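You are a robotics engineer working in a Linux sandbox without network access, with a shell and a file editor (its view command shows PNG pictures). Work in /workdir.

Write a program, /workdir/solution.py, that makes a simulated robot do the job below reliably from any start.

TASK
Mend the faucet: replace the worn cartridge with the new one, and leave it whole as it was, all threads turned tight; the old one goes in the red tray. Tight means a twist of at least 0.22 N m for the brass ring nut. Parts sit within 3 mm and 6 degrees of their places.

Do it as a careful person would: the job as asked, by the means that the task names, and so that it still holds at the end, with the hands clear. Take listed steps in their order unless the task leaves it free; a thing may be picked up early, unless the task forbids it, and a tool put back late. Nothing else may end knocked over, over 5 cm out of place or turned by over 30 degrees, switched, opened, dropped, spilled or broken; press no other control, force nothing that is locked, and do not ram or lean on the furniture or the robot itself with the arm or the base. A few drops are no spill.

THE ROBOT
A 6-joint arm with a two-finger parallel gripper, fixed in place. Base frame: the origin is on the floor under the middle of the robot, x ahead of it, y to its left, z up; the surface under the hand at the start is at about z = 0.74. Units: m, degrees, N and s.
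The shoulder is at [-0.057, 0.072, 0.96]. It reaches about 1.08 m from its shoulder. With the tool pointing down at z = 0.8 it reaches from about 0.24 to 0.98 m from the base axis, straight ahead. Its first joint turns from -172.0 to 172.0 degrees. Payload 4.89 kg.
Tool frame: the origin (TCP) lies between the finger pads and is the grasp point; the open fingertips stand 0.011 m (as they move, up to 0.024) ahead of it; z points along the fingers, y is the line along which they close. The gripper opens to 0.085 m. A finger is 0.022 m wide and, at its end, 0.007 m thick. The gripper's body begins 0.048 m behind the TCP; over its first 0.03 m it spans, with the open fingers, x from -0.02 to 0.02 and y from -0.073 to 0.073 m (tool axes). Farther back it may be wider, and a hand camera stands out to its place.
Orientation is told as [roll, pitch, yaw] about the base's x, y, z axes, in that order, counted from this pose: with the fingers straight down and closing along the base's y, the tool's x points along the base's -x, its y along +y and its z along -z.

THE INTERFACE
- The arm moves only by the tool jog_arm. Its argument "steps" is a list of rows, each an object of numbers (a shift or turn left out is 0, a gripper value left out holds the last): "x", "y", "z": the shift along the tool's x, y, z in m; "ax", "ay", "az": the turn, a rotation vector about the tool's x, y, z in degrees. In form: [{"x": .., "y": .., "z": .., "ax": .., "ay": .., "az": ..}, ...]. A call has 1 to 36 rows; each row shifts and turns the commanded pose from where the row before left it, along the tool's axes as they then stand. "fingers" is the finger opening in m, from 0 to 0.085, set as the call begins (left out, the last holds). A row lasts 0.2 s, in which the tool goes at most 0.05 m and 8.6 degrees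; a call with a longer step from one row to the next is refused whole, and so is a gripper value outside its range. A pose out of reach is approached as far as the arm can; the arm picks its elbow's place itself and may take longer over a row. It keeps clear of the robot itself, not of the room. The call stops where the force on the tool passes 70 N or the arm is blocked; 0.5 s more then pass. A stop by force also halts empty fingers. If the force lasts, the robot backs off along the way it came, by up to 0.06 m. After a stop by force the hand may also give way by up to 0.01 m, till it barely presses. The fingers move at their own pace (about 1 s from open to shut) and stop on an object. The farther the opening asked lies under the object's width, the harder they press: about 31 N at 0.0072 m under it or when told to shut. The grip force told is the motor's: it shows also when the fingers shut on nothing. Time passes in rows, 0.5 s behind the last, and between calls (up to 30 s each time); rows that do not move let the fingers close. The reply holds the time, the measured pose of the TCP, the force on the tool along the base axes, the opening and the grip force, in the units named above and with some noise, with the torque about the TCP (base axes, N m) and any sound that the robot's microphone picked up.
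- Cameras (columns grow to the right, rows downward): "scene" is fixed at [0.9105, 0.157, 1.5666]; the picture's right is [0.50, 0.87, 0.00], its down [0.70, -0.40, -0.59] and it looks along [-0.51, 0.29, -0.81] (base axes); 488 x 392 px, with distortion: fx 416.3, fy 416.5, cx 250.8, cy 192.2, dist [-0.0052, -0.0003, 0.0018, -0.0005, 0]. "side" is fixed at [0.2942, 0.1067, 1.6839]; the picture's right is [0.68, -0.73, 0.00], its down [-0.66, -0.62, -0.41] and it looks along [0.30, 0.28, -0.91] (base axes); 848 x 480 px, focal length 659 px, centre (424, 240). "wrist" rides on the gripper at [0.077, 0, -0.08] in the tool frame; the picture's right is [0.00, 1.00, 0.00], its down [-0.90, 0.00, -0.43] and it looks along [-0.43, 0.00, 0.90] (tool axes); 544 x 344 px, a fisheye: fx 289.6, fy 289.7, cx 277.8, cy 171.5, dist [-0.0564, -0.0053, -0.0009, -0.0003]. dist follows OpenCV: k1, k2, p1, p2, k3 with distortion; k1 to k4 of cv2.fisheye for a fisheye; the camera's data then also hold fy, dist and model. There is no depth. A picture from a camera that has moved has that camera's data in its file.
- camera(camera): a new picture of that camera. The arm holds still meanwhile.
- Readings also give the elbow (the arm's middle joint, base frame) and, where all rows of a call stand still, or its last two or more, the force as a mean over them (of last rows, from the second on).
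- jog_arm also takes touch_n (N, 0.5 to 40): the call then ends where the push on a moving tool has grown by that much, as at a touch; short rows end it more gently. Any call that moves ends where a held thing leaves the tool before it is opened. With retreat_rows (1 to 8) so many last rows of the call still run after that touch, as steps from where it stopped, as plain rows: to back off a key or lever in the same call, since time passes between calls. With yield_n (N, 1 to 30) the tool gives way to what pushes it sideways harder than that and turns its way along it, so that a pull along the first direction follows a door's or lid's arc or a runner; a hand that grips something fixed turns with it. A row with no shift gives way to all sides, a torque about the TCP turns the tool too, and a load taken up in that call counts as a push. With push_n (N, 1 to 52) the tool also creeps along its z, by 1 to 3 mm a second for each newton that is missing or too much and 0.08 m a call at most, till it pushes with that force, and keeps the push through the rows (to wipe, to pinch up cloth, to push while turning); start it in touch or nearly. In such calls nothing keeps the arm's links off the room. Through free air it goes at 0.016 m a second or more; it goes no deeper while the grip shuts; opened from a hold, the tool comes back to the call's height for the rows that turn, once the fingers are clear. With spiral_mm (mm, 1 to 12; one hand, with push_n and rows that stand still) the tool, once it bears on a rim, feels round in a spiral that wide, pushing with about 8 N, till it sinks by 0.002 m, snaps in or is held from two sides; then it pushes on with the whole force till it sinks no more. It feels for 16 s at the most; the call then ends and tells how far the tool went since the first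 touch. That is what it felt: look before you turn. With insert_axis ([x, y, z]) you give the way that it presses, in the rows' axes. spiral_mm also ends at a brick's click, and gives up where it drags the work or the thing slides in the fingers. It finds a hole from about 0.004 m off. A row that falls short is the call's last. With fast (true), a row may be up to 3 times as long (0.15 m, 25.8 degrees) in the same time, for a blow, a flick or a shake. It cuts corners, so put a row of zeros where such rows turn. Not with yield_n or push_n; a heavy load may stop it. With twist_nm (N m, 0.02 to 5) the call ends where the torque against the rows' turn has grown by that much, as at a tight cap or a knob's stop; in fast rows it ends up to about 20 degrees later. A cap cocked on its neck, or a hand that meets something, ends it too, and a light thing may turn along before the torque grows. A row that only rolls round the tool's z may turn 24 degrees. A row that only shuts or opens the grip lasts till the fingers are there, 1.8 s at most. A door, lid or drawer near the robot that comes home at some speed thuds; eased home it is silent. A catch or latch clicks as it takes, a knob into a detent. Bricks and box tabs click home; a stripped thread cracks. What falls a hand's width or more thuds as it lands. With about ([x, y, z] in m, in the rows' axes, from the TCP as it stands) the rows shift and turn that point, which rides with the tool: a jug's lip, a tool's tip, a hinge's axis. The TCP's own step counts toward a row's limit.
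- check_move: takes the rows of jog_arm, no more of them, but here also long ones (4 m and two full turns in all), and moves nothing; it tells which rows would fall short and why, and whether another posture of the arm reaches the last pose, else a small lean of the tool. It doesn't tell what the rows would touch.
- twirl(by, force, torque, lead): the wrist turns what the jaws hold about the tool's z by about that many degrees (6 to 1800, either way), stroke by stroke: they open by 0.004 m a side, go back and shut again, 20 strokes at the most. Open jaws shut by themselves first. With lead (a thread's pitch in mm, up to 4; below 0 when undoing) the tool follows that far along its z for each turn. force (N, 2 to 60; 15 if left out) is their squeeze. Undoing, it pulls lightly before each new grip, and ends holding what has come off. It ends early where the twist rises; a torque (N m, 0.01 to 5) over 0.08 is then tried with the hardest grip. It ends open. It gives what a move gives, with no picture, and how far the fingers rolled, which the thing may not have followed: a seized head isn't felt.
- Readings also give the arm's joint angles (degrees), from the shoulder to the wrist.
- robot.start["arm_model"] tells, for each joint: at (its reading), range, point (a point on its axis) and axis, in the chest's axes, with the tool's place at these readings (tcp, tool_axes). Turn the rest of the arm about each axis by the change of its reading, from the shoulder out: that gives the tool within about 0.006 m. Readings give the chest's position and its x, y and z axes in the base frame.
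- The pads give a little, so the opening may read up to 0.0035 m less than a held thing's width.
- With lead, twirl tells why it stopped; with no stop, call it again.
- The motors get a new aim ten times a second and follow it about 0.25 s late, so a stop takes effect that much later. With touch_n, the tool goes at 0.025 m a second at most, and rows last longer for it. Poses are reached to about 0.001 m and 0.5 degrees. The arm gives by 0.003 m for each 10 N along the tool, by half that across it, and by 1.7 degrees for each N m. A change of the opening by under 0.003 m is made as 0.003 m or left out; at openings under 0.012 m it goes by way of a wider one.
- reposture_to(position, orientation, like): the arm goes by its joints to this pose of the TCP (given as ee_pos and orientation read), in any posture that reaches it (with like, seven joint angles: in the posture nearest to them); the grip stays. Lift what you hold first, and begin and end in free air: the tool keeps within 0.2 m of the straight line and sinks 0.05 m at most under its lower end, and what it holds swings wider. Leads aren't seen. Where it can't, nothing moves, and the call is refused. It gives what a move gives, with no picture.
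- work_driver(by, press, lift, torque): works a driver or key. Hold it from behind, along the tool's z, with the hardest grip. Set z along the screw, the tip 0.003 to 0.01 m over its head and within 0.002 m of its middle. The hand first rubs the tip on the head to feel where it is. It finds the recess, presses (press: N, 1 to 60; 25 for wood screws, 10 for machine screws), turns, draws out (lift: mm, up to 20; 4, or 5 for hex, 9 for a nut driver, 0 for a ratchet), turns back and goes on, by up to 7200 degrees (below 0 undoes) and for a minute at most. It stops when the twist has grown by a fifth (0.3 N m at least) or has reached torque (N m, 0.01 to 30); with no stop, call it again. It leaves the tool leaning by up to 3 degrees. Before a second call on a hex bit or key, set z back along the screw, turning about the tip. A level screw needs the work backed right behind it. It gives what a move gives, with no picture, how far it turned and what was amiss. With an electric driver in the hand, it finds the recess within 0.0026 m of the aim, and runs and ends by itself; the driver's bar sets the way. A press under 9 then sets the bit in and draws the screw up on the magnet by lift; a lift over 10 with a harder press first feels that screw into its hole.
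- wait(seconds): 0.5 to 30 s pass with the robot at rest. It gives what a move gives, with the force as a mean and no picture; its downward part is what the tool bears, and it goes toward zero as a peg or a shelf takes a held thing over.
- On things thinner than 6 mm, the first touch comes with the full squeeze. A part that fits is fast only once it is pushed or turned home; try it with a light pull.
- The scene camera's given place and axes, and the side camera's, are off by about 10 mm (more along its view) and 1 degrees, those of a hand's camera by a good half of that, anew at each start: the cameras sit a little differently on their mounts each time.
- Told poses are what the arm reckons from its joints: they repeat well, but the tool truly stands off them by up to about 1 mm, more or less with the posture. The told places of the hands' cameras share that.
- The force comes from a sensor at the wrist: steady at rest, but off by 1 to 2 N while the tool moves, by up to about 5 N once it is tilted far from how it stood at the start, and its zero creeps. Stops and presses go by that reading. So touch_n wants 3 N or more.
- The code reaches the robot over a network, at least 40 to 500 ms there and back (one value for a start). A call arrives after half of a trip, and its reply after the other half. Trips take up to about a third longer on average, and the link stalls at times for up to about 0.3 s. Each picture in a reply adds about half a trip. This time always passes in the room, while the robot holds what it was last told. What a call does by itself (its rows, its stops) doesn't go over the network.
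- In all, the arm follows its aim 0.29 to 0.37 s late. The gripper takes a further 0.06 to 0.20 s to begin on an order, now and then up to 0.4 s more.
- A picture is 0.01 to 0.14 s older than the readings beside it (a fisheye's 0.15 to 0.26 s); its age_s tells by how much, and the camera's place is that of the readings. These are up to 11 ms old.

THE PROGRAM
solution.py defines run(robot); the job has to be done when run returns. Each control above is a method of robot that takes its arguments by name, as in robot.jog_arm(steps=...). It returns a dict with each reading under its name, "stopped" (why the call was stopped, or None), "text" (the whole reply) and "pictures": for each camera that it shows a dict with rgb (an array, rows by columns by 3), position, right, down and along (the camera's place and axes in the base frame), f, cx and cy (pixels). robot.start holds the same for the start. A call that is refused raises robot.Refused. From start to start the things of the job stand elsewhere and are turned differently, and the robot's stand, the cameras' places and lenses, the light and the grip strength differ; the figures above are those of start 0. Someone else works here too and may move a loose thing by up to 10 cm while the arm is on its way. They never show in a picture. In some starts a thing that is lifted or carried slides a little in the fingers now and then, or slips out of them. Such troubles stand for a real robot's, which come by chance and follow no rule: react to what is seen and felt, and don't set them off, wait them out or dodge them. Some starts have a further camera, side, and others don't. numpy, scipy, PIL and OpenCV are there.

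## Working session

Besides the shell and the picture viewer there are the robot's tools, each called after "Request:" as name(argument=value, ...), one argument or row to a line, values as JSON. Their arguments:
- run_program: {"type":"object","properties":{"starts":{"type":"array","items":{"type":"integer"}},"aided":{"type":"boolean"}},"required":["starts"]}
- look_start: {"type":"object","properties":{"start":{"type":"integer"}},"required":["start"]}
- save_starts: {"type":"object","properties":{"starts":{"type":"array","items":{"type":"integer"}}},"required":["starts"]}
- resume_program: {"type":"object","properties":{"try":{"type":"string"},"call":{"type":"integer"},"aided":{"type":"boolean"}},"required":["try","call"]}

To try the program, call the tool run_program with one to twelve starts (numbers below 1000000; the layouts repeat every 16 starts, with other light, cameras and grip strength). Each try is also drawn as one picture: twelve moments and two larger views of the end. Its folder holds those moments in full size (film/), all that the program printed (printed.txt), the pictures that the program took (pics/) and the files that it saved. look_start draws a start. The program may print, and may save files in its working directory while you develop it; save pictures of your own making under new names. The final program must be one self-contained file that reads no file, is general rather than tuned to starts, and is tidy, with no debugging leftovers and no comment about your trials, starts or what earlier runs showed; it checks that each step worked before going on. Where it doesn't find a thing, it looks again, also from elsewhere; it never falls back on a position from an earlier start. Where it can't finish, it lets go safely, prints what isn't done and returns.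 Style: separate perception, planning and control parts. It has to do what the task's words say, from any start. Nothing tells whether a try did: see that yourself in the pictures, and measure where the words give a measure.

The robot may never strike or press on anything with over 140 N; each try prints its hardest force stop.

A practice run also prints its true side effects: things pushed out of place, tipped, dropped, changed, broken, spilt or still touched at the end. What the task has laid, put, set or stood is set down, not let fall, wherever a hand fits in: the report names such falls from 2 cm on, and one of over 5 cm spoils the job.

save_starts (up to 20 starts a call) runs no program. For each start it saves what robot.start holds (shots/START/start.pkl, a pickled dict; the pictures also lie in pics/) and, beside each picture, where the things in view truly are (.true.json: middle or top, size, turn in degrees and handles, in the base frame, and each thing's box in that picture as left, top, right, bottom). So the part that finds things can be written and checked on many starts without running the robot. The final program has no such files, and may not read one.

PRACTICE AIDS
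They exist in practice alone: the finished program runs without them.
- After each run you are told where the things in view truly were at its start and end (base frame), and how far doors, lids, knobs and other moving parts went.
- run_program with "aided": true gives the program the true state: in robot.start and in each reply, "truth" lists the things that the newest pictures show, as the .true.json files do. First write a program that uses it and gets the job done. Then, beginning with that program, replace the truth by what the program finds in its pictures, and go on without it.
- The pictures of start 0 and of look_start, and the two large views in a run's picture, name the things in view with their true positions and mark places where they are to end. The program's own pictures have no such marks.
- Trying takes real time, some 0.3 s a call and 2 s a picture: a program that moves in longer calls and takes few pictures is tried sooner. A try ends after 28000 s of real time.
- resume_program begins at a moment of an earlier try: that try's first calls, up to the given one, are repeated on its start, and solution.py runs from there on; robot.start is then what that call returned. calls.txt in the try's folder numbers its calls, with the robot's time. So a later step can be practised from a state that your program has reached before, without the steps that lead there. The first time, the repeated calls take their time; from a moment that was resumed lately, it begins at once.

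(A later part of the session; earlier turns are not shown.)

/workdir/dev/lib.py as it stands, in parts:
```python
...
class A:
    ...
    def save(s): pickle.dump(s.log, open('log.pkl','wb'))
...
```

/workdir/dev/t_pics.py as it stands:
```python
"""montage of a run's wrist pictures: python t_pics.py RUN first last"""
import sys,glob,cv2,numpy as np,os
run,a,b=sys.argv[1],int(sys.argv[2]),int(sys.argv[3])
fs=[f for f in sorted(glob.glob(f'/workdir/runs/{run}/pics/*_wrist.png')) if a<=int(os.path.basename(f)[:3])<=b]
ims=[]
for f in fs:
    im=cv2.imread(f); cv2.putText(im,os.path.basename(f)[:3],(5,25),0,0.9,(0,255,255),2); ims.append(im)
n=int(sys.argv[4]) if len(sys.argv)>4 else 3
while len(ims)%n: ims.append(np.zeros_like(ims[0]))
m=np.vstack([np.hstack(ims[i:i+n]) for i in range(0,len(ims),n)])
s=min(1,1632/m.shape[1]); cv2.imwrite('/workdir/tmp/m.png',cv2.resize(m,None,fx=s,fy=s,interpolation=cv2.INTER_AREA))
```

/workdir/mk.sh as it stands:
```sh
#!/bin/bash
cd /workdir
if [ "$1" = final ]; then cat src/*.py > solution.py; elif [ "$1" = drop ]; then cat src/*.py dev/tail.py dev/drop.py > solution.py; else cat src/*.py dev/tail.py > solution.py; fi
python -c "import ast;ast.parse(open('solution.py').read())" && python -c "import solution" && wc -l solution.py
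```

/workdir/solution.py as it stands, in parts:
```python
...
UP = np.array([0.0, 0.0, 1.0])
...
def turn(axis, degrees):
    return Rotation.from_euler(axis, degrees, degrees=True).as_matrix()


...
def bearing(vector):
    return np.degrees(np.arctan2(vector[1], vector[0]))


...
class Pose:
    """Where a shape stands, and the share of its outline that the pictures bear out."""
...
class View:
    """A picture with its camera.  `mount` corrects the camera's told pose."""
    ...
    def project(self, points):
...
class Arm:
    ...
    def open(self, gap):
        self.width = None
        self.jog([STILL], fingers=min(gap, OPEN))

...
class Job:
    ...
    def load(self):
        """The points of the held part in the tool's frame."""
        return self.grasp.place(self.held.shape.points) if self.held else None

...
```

View /workdir/tmp/m.png

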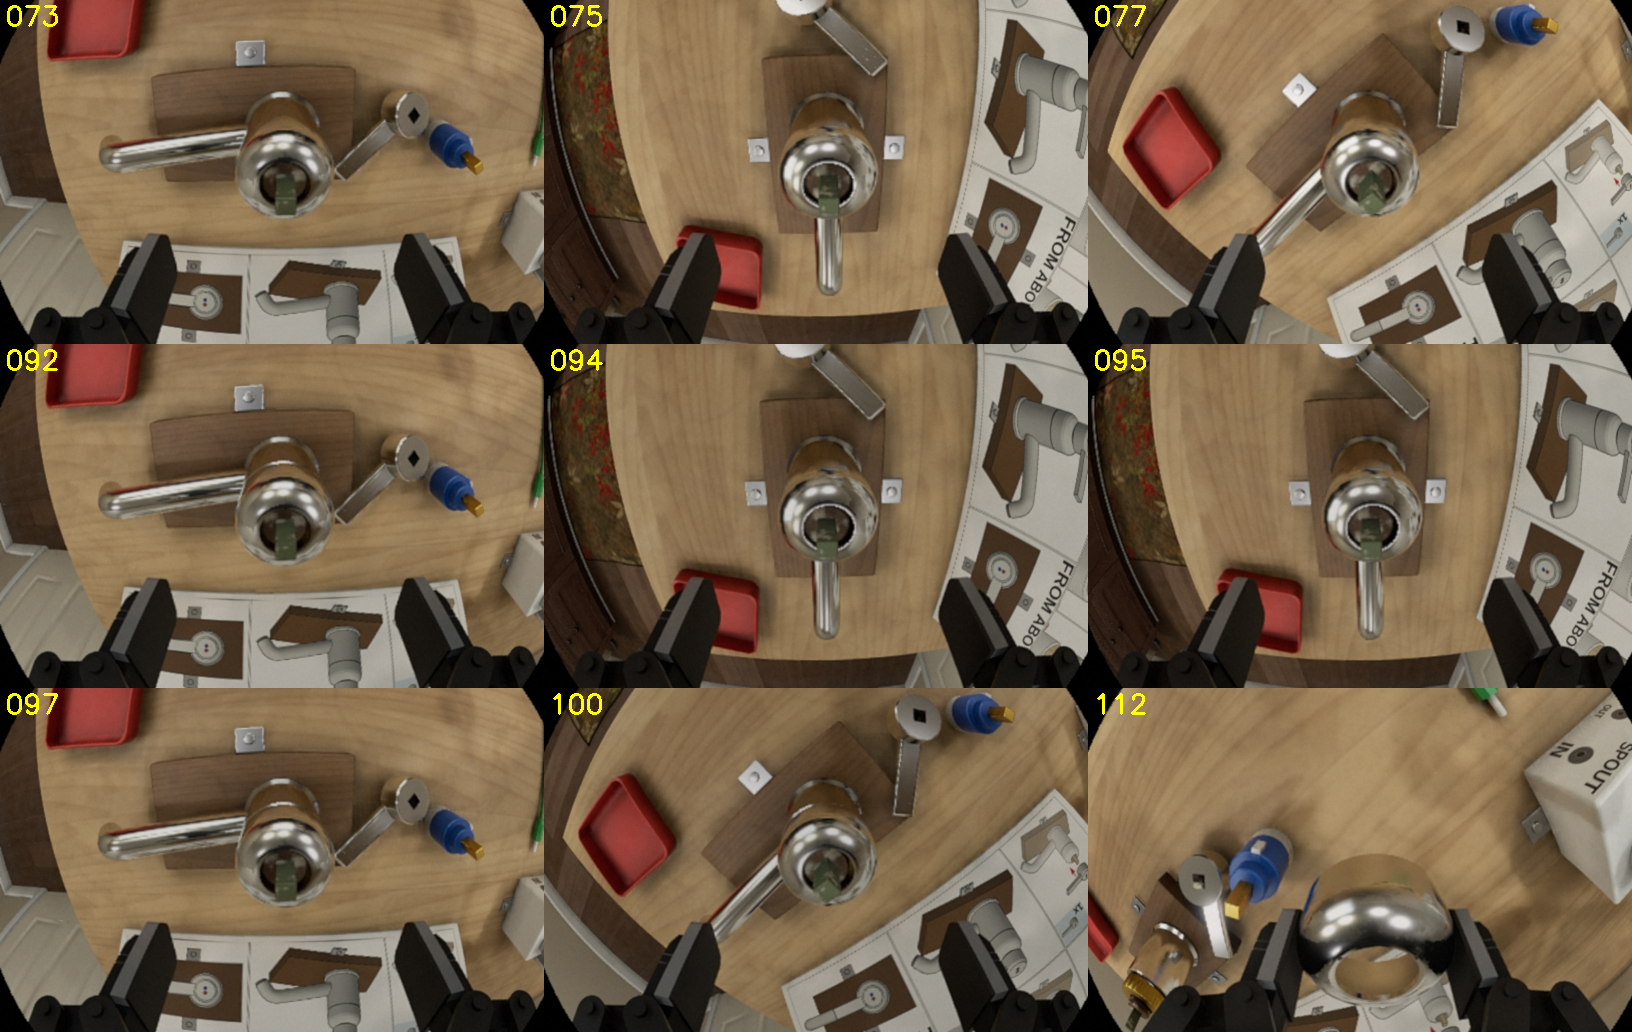

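```bash
cd /workdir; sed -n 36,58p runs/033_start71/calls.txt | awk '{printf "%s:%s:%s ", $1,$2,substr($4,1,1)}'; python dev/t_pics.py 033_start71 43 69 3; cp tmp/m.png tmp/m1.png; python dev/t_pics.py 033_start72 181 262 3; cp tmp/m.png tmp/m2.png
```

```text
36:111.4:j 37:111.5:c 38:115.0:j 39:115.1:c 40:116.5:j 41:119.4:j 42:121.1:j 43:123.2:j 44:124.7:j 45:126.8:j 46:128.3:j 47:128.4:c 48:130.9:j 49:132.6:j 50:134.1:j 51:136.2:j 52:137.3:j 53:138.4:j 54:138.5:c 55:141.9:j 56:141.9:c 57:168.3:j 58:169.9:j 
```

View /workdir/tmp/m1.png

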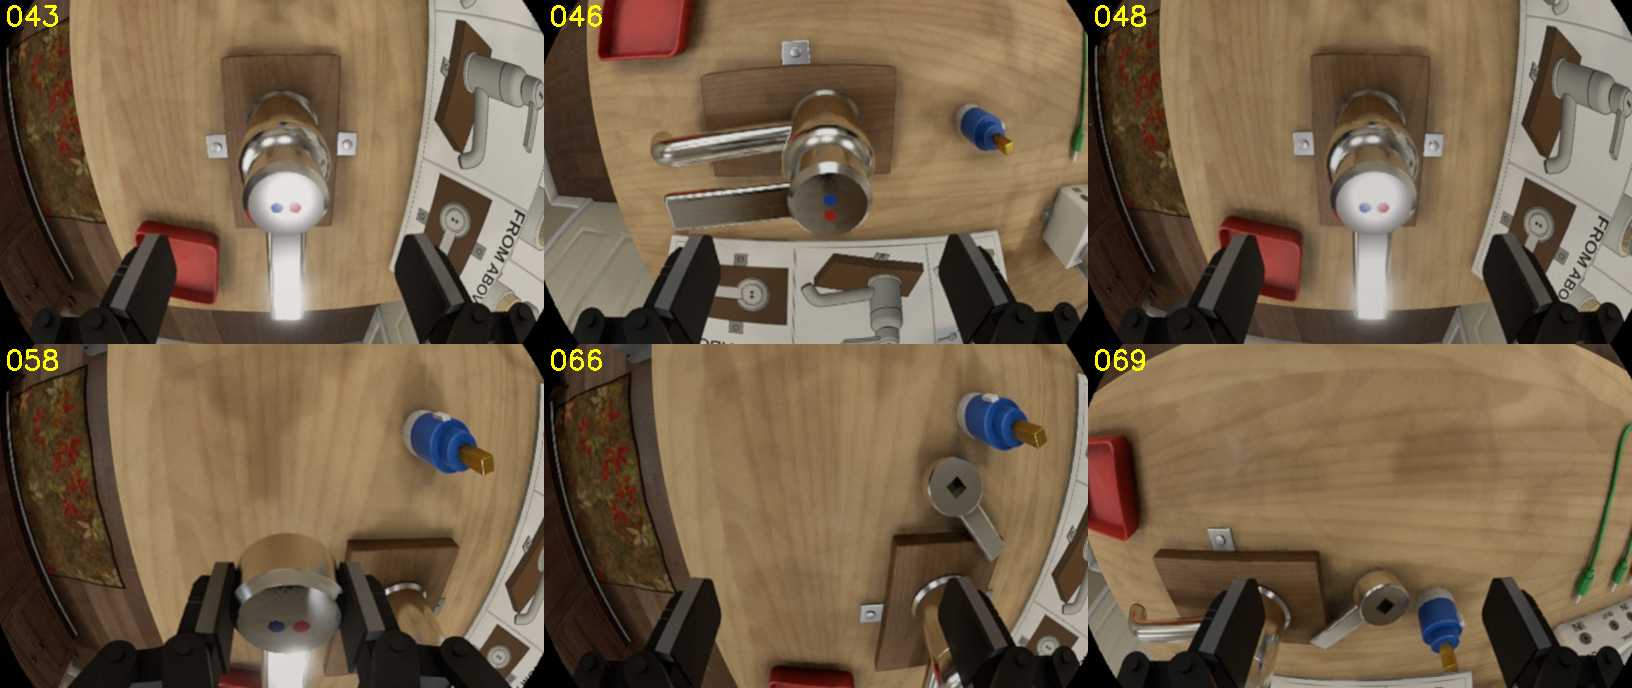

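View /workdir/tmp/m2.png

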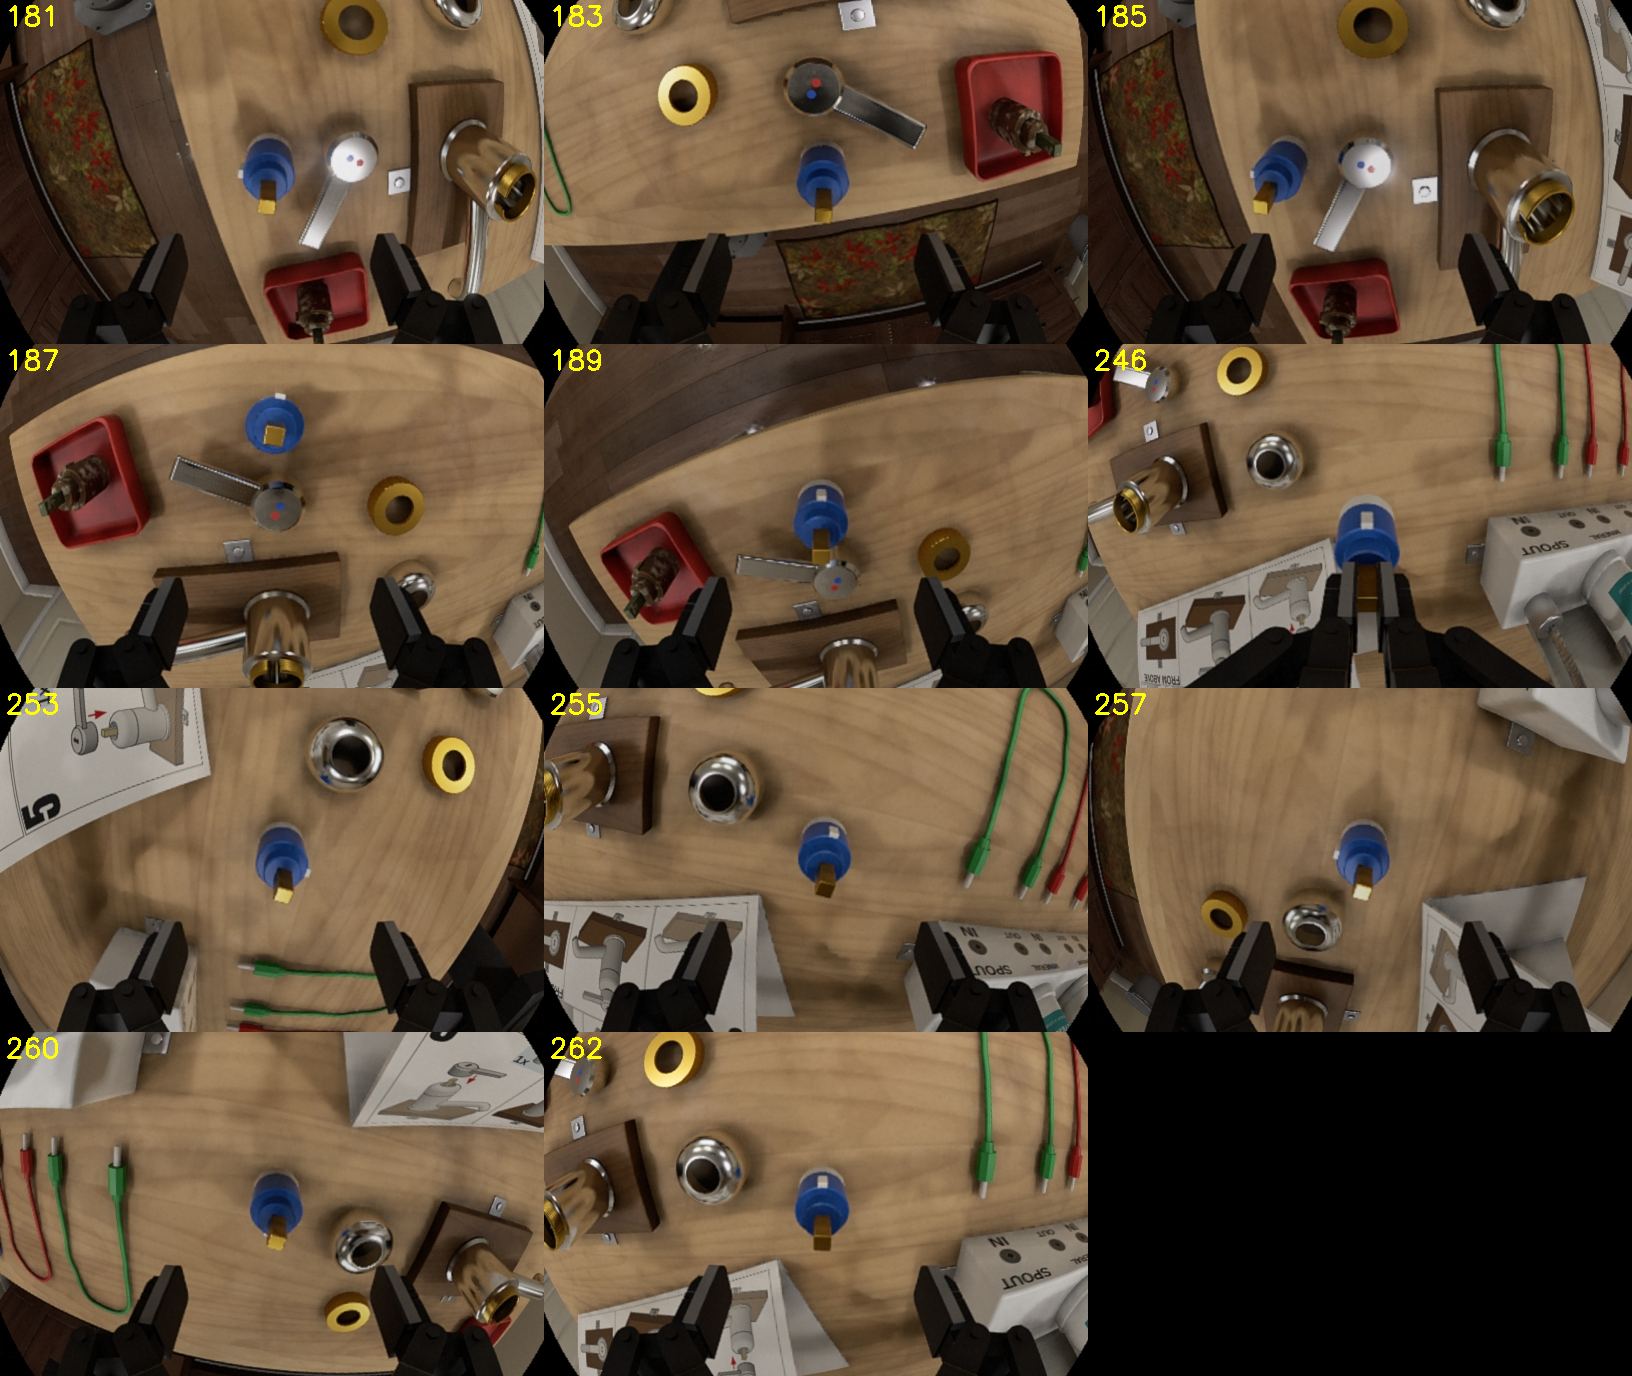

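```bash
cd /workdir; sed -n 1,120p src/20_camera.py; sed -n 225,247p src/10_parts.py; grep -n "class Hand" -A55 src/50_plan.py; ls dev
```

```text
# ---------------------------------------------------------------- perception: cameras

EDGE_BINS = 12
EDGE_CONTRAST = 0.03


class View:
    """A picture with its camera.  `mount` corrects the camera's told pose."""

    def __init__(self, picture, mount=np.zeros(6)):
        self.picture = picture
        self.rgb = np.asarray(picture["rgb"])
        self.focal = np.array([picture["f"], picture.get("fy", picture["f"])], float)
        self.centre = np.array([picture["cx"], picture["cy"]], float) - 0.5
        self.fisheye = picture.get("model") == "fisheye"
        self.dist = np.asarray(picture.get("dist", np.zeros(5)), float)
        told = np.array([picture["right"], picture["down"], picture["along"]], float).T
        self.told_axes = Rotation.from_matrix(told).as_matrix()
        self.set_mount(mount)
        self.usable = np.pad(np.ones(np.subtract(self.rgb.shape[:2], 4), bool), 2)
        self.trust = np.ones(self.usable.shape, np.float32)
        self.faucet = None

    def set_mount(self, mount):
        self.position = np.asarray(self.picture["position"], float) + self.told_axes @ mount[:3]
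        self.axes = self.told_axes @ Rotation.from_rotvec(mount[3:]).as_matrix()

    def _radius(self, angle):
        return angle * np.polyval(np.append(self.dist[3::-1], 1.0), angle * angle)

    def project(self, points):
        local = (np.asarray(points) - self.position) @ self.axes
        if self.fisheye:
            side = np.maximum(np.hypot(local[..., 0], local[..., 1]), 1e-9)
            angle = np.minimum(np.arctan2(side, local[..., 2]), 1.4)
            flat = local[..., :2] * (self._radius(angle) / side)[..., None]
        else:
            flat = local[..., :2] / np.maximum(local[..., 2:], 1e-3)
            squared = np.minimum((flat ** 2).sum(-1, keepdims=True), 2.0)
            flat = flat * (1 + self.dist[0] * squared + self.dist[1] * squared ** 2)
        return flat * self.focal + self.centre

    def rays(self, pixels):
        flat = (np.asarray(pixels, float) - self.centre) / self.focal
        if self.fisheye:
            radius = np.maximum(np.linalg.norm(flat, axis=-1, keepdims=True), 1e-9)
            angle = radius
            for _ in range(8):
                angle = angle * radius / self._radius(angle)
            local = np.concatenate([flat / radius * np.sin(angle), np.cos(angle)], -1)
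        else:
            local = unit(np.concatenate([flat, np.ones_like(flat[..., :1])], -1))
        return local @ self.axes.T

    def on_plane(self, pixels, z):
        rays = self.rays(pixels)
        return self.position + rays * (z - self.position[2]) / np.minimum(rays[..., 2:], -1e-3)

    def silhouette(self, points):
        """A mask of the pixels that the hull of these points covers."""
        mask = np.zeros(self.usable.shape, np.uint8)
        return cv2.fillConvexPoly(mask, cv2.convexHull(self.project(points).astype(np.int32)), 1) > 0

    def hide(self, points):
        self.usable &= ~ndimage.binary_dilation(self.silhouette(points), iterations=2)

    def hide_hand(self, hand, gap):
        """Marks as unusable the pixels of the fingers and of the lens's dark rim."""
        rows, columns = np.indices(self.usable.shape)
        self.usable &= np.hypot((columns - self.centre[0]) / self.focal[0], (rows - self.centre[1]) / self.focal[1]) < 0.89
        tip = fingertip(gap) + 0.002
        for side in (-1, 1):
            for inner, outer, back, front, half in ((gap / 2 - 0.001, gap / 2 + 0.010, -0.02, tip, 0.013),
                                                    (gap / 2 - 0.001, gap / 2 + 0.022, -0.04, tip - 0.02, 0.016),
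                                                    (0.0, gap / 2 + 0.05, -0.06, tip - 0.04, 0.021)):
                corners = np.array([(x, side * y, z) for x in (-half, half)
                                    for y in np.linspace(inner, outer, 4) for z in (back, front)])
                self.hide(hand.position + corners @ hand.axes.T)

    def sample(self, image, points, border=0.0):
        """The values of a picture-sized array at a 2-d array of points."""
        pixels = self.project(points).astype(np.float32)
        return cv2.remap(image, pixels[..., 0], pixels[..., 1], cv2.INTER_LINEAR,
                         borderMode=cv2.BORDER_CONSTANT, borderValue=border)

    def sees(self, points):
        return self.sample(self.usable.astype(np.uint8) * 255, points) == 255

    def doubting(self, mask):
        """The same view, in which the edges within the mask count for little."""
        view = copy.copy(self)
        view.__dict__.pop("halved", None)
        view.trust = np.where(mask, 0.3, 1.0).astype(np.float32)
        return view

    @cached_property
    def halved(self):
        """The same view with half as many rows and columns."""
        small = copy.copy(self)
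        for cached in ("_slopes", "broad_edges", "colours"):
            small.__dict__.pop(cached, None)
        size = (self.rgb.shape[1] // 2, self.rgb.shape[0] // 2)
        small.rgb = cv2.resize(self.rgb, size, interpolation=cv2.INTER_AREA)
        small.usable = cv2.resize(self.usable.astype(np.float32), size, interpolation=cv2.INTER_AREA) > 0.9
        small.trust = cv2.resize(self.trust, size, interpolation=cv2.INTER_AREA)
        small.focal, small.centre = self.focal / 2, self.centre / 2 - 0.25
        return small

    @cached_property
    def colours(self):
        """Masks of the colours that matter, judged against the table's wood in the same picture."""
        logs = np.log(cv2.GaussianBlur(self.rgb.astype(np.float32), (0, 0), 0.8) + 6)
        redness, yellowness, light = logs[..., 0] - logs[..., 1], logs[..., 1] - logs[..., 2], logs[..., 1]
        woody = self.usable & (np.abs(redness - 0.25) < 0.22) & (np.abs(yellowness - 0.45) < 0.25) & (light > np.median(light))
        wood = [np.median(channel[woody]) if woody.any() else usual
                for channel, usual in ((redness, 0.22), (yellowness, 0.42), (light, 5.0))]
        redness, yellowness, light = redness - wood[0], yellowness - wood[1], light - wood[2]
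        masks = {"red": (redness > 0.4) & (yellowness < 0.1),
                 "blue": (redness < -0.4) & (yellowness < -0.7),


def faucet_parts():
    """The lever, dome, nut, worn cartridge and new cartridge."""
    anyhow = range(0, 360, 12)

    def propped(tilt):
        return (0, tilt, anyhow), (0, 180 - tilt, anyhow)

    lever = Part("lever", LEVER, seat=0.121, rim=0.014, slack=0.009, hold=0.026, width=0.040, pinches=((0.002, 0.039),),
                 grips=(0, 180, 20, -20, 160, 200, 40, -40, 140, 220), balance=50,
                 rests=((0, 0, anyhow), (90, 9, anyhow), (-90, 9, anyhow), (180, -4.6, anyhow)),
                 leans=tuple((roll, 0, anyhow) for roll in (120, -120, 150, -150)))
    dome = Part("dome", DOME, seat=0.086, rim=0.018, slack=0.009, hold=0.026, width=0.053, pinches=((0.012, 0.053),),
                grips=tuple(anyhow), balance=55, rests=((0, 0, [0]), (180, 0, [0]), (0, 90, anyhow)),
                leans=propped(25) + propped(65))
    nut = Part("nut", NUT, seat=0.092, rim=0.008, slack=0.0035, hold=0.024, width=0.046, pinches=((0.012, 0.046),),
               grips=tuple(anyhow), balance=35, rests=((0, 0, [0]), (180, 0, [0]), (0, 90, anyhow)), leans=propped(25),
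               colour="brass")
    worn = Part("worn cartridge", CARTRIDGE, seat=0.059, rim=0.038, slack=0.004, hold=0.079, width=0.009,
                pinches=((0.022, 0.0344), (0.068, 0.011)), grips=(0, 90, 180, 270), balance=30,
                rests=((0, 0, [0, 30, 60]), (0, 90, anyhow)), leans=propped(68))
    return lever, dome, nut, worn, replace(worn, name="new cartridge", colour="blue", seated=False)
aided.py
drop.py
e1.py
e2.py
e3.py
e4.py
e5.py
e6.py
e7.py
e8.py
e9.py
ed.py
exp1.py
exp2.py
geo.py
jlib.py
lib.py
mont.py
pics.py
show.py
solution_030.py
solution_033.py
src_015
src_017
src_019
src_024
src_026
src_027
src_029
src_033
t_at.py
t_b.py
t_bare.py
t_board.py
t_brass.py
t_cal.py
t_calq.py
t_calq2.py
t_conf.py
t_dims.py
t_dots.py
t_fin.py
t_find.py
t_fp.py
t_hand.py
t_lug.py
t_lug2.py
t_lug3.py
t_lug4.py
t_lug5.py
t_lug6.py
t_map.py
t_map2.py
t_map3.py
t_map4.py
t_ov.py
t_pics.py
t_plan.py
t_plan2.py
t_plan3.py
t_re.py
t_ref.py
t_replay.py
t_scene.py
t_share.py
t_sharp.py
t_sharp2.py
tail.py
topple.py
topple2.py
v.sh
```

```bash
cd /workdir; cat > dev/t_slid.py <<'E'
"""how the cartridge sits in the fingers: python t_slid.py RUN PIC"""
import sys,json; sys.path.insert(0,'/workdir')
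from solution import *
from PIL import Image
np.set_printoptions(precision=4,suppress=True)
for run_,n in zip(sys.argv[1::2],sys.argv[2::2]):
    b=f'/workdir/runs/{run_}/pics/{int(n):03d}_wrist'
    p=json.load(open(b+'.json')); p['rgb']=np.array(Image.open(b+'.png').convert('RGB'))
    v=View(p)
    C=np.array([[0,1,0],[-0.9027,0,-0.4302],[-0.4302,0,0.9027]]).T
    T=v.told_axes@C.T; tcp=v.position-T@np.array([0.077,0,-0.08])
    best_=None
    for yaw in (0,90,180,270):
        y0=bearing(-T[:,0])
        pose=Pose(tcp-0.079*UP,turn('z',y0+yaw))
        im=p['rgb'].copy()
        if yaw==90 or yaw==270:
            pass
    print(run_,n,'tcp',tcp,'yaw',y0)
    im=cv2.resize(p['rgb'],None,fx=4,fy=4,interpolation=cv2.INTER_CUBIC)
    for z,r in ((0,0.0175),(0.006,0.0175),(0.038,0.0175)):
        a=np.linspace(0,2*np.pi,80); pts=tcp+np.c_[r*np.cos(a),r*np.sin(a),0*a+z-0.079]
        for q in v.project(pts): cv2.circle(im,(int(q[0]*4+1.5),int(q[1]*4+1.5)),1,(0,255,0),-1)
    Image.fromarray(im[480:1200,800:1500]).save(f'/workdir/tmp/s_{run_}_{n}.png')
E
python dev/t_slid.py 033_start72 246 033_start72 162 033_start74 $(ls runs/033_start74/pics/*_wrist.png | sed 's/.*\///;s/_.*//' | sed -n 42p); ls tmp/s_*; sed -n 160,222p runs/033_start72/calls.txt | awk '{printf "%s:%s:%s ", $1,$2,substr($4,1,1)}'
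```

```text
033_start72 246 tcp [0.3271 0.6598 0.9132] yaw 83.9654807745254
033_start72 162 tcp [0.6775 0.4764 0.9219] yaw 0.40052732386650663
033_start74 182 tcp [0.6581 0.4225 0.8666] yaw -20.18841204526664
tmp/s_033_start72_162.png
tmp/s_033_start72_246.png
tmp/s_033_start74_182.png
160:463.9:c 161:467.3:j 162:467.4:c 163:472.4:j 164:472.5:c 165:474.3:j 166:476.9:j 167:478.0:j 168:479.2:j 169:480.3:j 170:482.1:j 171:484.2:j 172:486.3:j 173:488.6:j 174:489.8:j 175:495.7:j 176:502.4:j 177:503.6:j 178:506.4:j 179:507.5:j 180:513.1:j 181:519.4:j 182:520.5:j 183:523.3:j 184:524.6:j 185:530.6:j 186:547.9:j 187:549.1:j 188:551.9:j 189:553.2:j 190:554.4:j 191:555.5:j 192:556.7:j 193:561.5:j 194:578.5:j 195:579.7:j 196:581.1:j 197:598.4:j 198:599.6:j 199:602.3:j 200:603.7:j 201:604.9:j 202:606.0:j 203:607.2:j 204:609.2:j 205:612.9:j 206:614.0:j 207:615.3:j 208:633.0:j 209:634.1:j 210:635.4:j 211:638.1:j 212:640.0:j 213:642.8:j 214:643.9:j 215:644.0:c 216:648.5:j 217:650.5:j 218:651.8:j 219:653.4:j 220:655.2:j 221:659.0:j 222:659.1:c 
```

```bash
cd /workdir; python -c "
from PIL import Image
import glob
fs=sorted(glob.glob('tmp/s_*.png'))
m=Image.new('RGB',(700*len(fs),720))
for i,f in enumerate(fs): m.paste(Image.open(f),(700*i,0))
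m.resize((1680,576)).save('tmp/m.png')"; grep -n "^CARTRIDGE" -A8 src/10_parts.py
```

```text
184:CARTRIDGE = Shape(Lathe([(0, 0), (17.2, 0), (17.2, 41.5), (12, 41.5), (12, 53), (0, 53)]),
185-                  Placed(Block((9, 9, 24.4)), (0, 0, 65.2)), LUG)
186-TRAY = Shape(*[Placed(Block((3, 84, 28), spacing=4), (x, 0, 14)) for x in (-53.5, 53.5)],
187-             *[Placed(Block((94, 3, 28), spacing=4), (0, y, 14)) for y in (-48.5, 48.5)])
188-BODY = Shape(*BOARD, *SPOUT, TRUNK)
189-WHOLE = Shape(*BOARD, *SPOUT, Placed(HANDLE, (48, 0, 147), -11),
190-              Lathe([(0, 16), (30, 16), (30, 20), (26, 20), (26.5, 103), (25, 110), (19.5, 116), (20, 142), (17, 147.3),
191-                     (0, 147.3)], spacing=4))
192-
```

View /workdir/tmp/m.png

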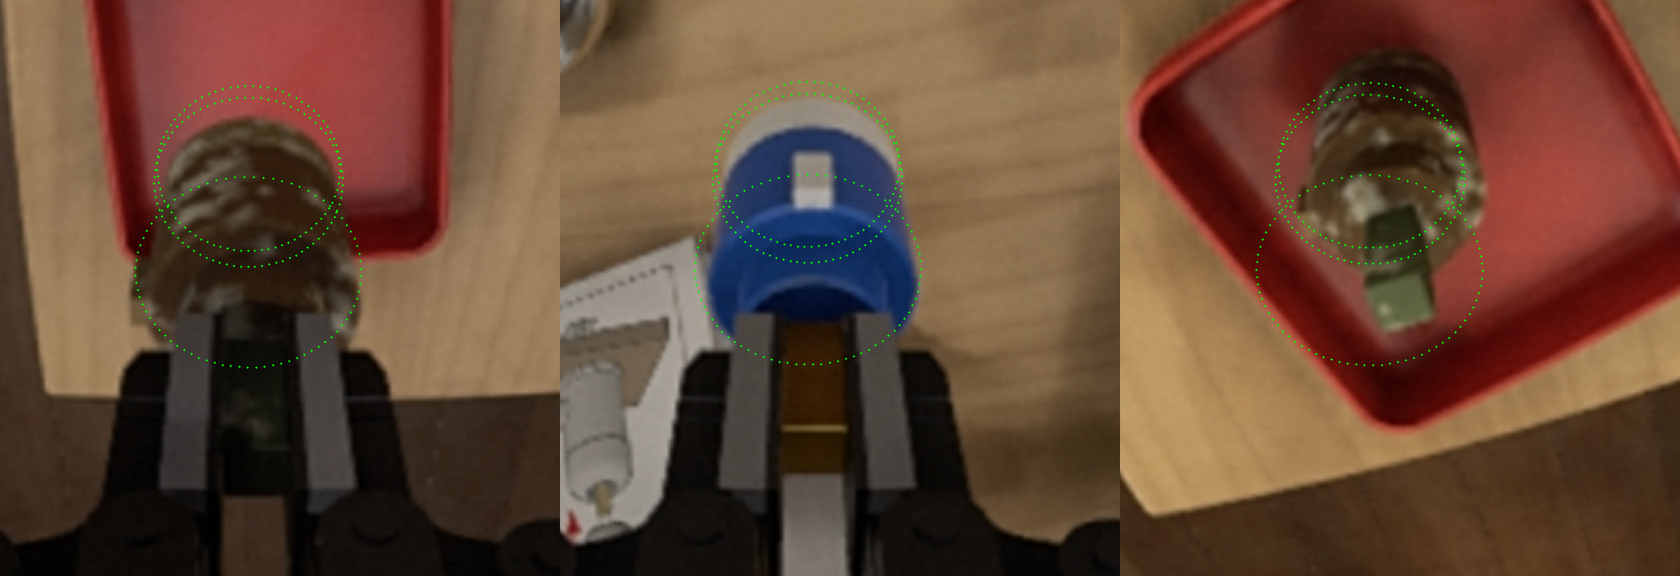

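```bash
cd /workdir; cat > solution.py <<'E'
def run(robot):
    print(robot.start["text"])
    for k in range(2):
        r = robot.jog_arm(steps=[{"x": 0.0}] * 4, push_n=10, spiral_mm=4)
        print(r["text"])
        r = robot.jog_arm(steps=[{"z": -0.0027}, {"x": 0.0}])
        print(r["text"])
    robot.jog_arm(steps=[{"x": 0.0}], fingers=0.03)
    robot.jog_arm(steps=[{"z": -0.02}] * 4, fingers=0.085)
    robot.camera(camera="wrist")
E
```

```text
(no output)
```

Request:
resume_program(
  try="033_start72",
  call=175,
)

```text
start 72: the program ran to its end; ended at 526 s after 7 calls; force stops 0; side effects: none; picture: runs/034_start72/film.png
truly, at the start (base frame, m): new cartridge middle [0.518, 0.468, 0.779], turned -21.0 degrees; chrome dome cover middle [0.537, 0.63, 0.841], turned 0.0 degrees; chrome lever middle [0.567, 0.63, 0.879], turned 0.0 degrees; red tray top [0.687, 0.484, 0.744], turned 4.0 degrees
truly, at the end (base frame, m): new cartridge middle [0.538, 0.629, 0.838], turned 3.0 degrees; chrome dome cover middle [0.406, 0.63, 0.755], turned -1.0 degrees; brass ring nut middle [0.427, 0.54, 0.748], turned 36.0 degrees; chrome lever middle [0.548, 0.507, 0.758], turned -34.0 degrees; worn cartridge middle [0.678, 0.476, 0.783], turned 0.0 degrees; red tray top [0.687, 0.484, 0.744], turned 4.0 degrees; faucet leaflet middle [0.539, 0.876, 0.873], turned 18.0 degrees; red tray middle [0.687, 0.484, 0.754], turned 4.0 degrees; green tube plug middle [0.192, 0.647, 0.748], turned 0.0 degrees; green tube middle [0.152, 0.535, 0.744]
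1, -0.1, -0.3]
ft_torque: [0.0, -0.01, 0.0]
finger_gap: 0.0092
grip_force: 43.7
joint angles: [43.2, 46.5, 0.0, 62.6, 109.0, 90.3, -47.1]
elbow: [0.28, 0.2161, 1.2531]
joints allow a turn about the tool's z of: [220.0, -120.0]
chest position: [-0.0001, -0.0001, 0.9601]
chest axes: [[1.0, 0.0, 0.0], [0.0, 1.0, 0.0], [0.0, 0.0, 1.0]]
stopped in row 27: the force on the tool changed by as much as was asked; the commanded pose now lies on the row's line, as far along as the tool got
t: 502.4
ee_pos: [0.5385, 0.6278, 0.8827]
orientation: [0.7, -1.0, 90.7]
ft_force: [-1.5, 1.1, 0.3]
mean force: [0.18, -1.36, 6.65]
ft_torque: [0.08, -0.01, 0.0]
finger_gap: 0.0092
grip_force: 43.6
joint angles: [42.5, 46.2, 0.0, 63.2, 109.5, 88.8, -48.2]
elbow: [0.2811, 0.2119, 1.2542]
joints allow a turn about the tool's z of: [220.0, -120.0]
the tool went since the first touch: [0.0016, -0.0019, 0.0003]
chest position: [-0.0001, -0.0001, 0.9601]
chest axes: [[1.0, -0.0001, 0.0], [0.0001, 1.0, 0.0], [0.0, 0.0, 1.0]]
stopped in row 4: it sank and bears again, or is held from two sides; the commanded pose is now the measured one
t: 503.6
ee_pos: [0.5383, 0.628, 0.8848]
orientation: [0.5, -0.9, 90.8]
ft_force: [-0.4, 0.2, -1.3]
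ft_torque: [0.01, -0.04, 0.01]
finger_gap: 0.0092
grip_force: 43.1
joint angles: [42.6, 46.1, 0.0, 63.1, 109.3, 89.0, -48.2]
elbow: [0.2812, 0.212, 1.255]
joints allow a turn about the tool's z of: [220.0, -120.0]
chest position: [-0.0001, -0.0001, 0.9601]
chest axes: [[1.0, 0.0, 0.0], [0.0, 1.0, 0.0], [0.0, 0.0, 1.0]]
t: 521.2
ee_pos: [0.535, 0.6288, 0.8826]
orientation: [-2.3, -0.9, 92.7]
ft_force: [9.7, -1.6, 6.5]
mean force: [-0.08, 0.3, 6.78]
ft_torque: [-0.01, -0.2, -0.03]
finger_gap: 0.0092
grip_force: 44.0
joint angles: [43.4, 45.1, 0.0, 65.7, 113.2, 90.8, -49.3]
elbow: [0.2741, 0.212, 1.2599]
joints allow a turn about the tool's z of: [220.0, -120.0]
the tool went since the first touch: [-0.0032, 0.0008, 0.0001]
chest position: [-0.0, -0.0003, 0.9601]
chest axes: [[1.0, 0.0, -0.0001], [0.0, 1.0, 0.0002], [0.0001, -0.0002, 1.0]]
t: 522.3
ee_pos: [0.5349, 0.6287, 0.8827]
orientation: [-2.2, -0.9, 92.7]
ft_force: [10.2, 0.9, 1.2]
ft_torque: [0.09, -0.32, -0.02]
finger_gap: 0.0092
grip_force: 43.8
joint angles: [43.4, 45.1, 0.0, 65.7, 113.1, 90.7, -49.3]
elbow: [0.2741, 0.212, 1.2599]
joints allow a turn about the tool's z of: [220.0, -120.0]
chest position: [0.0001, -0.0001, 0.9601]
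chest axes: [[1.0, 0.0, -0.0002], [0.0, 1.0, 0.0], [0.0002, 0.0, 1.0]]
```

```bash
cd /workdir; ./mk.sh final; cmp solution.py dev/solution_033.py && echo same
```

```text
1765 solution.py
same
```

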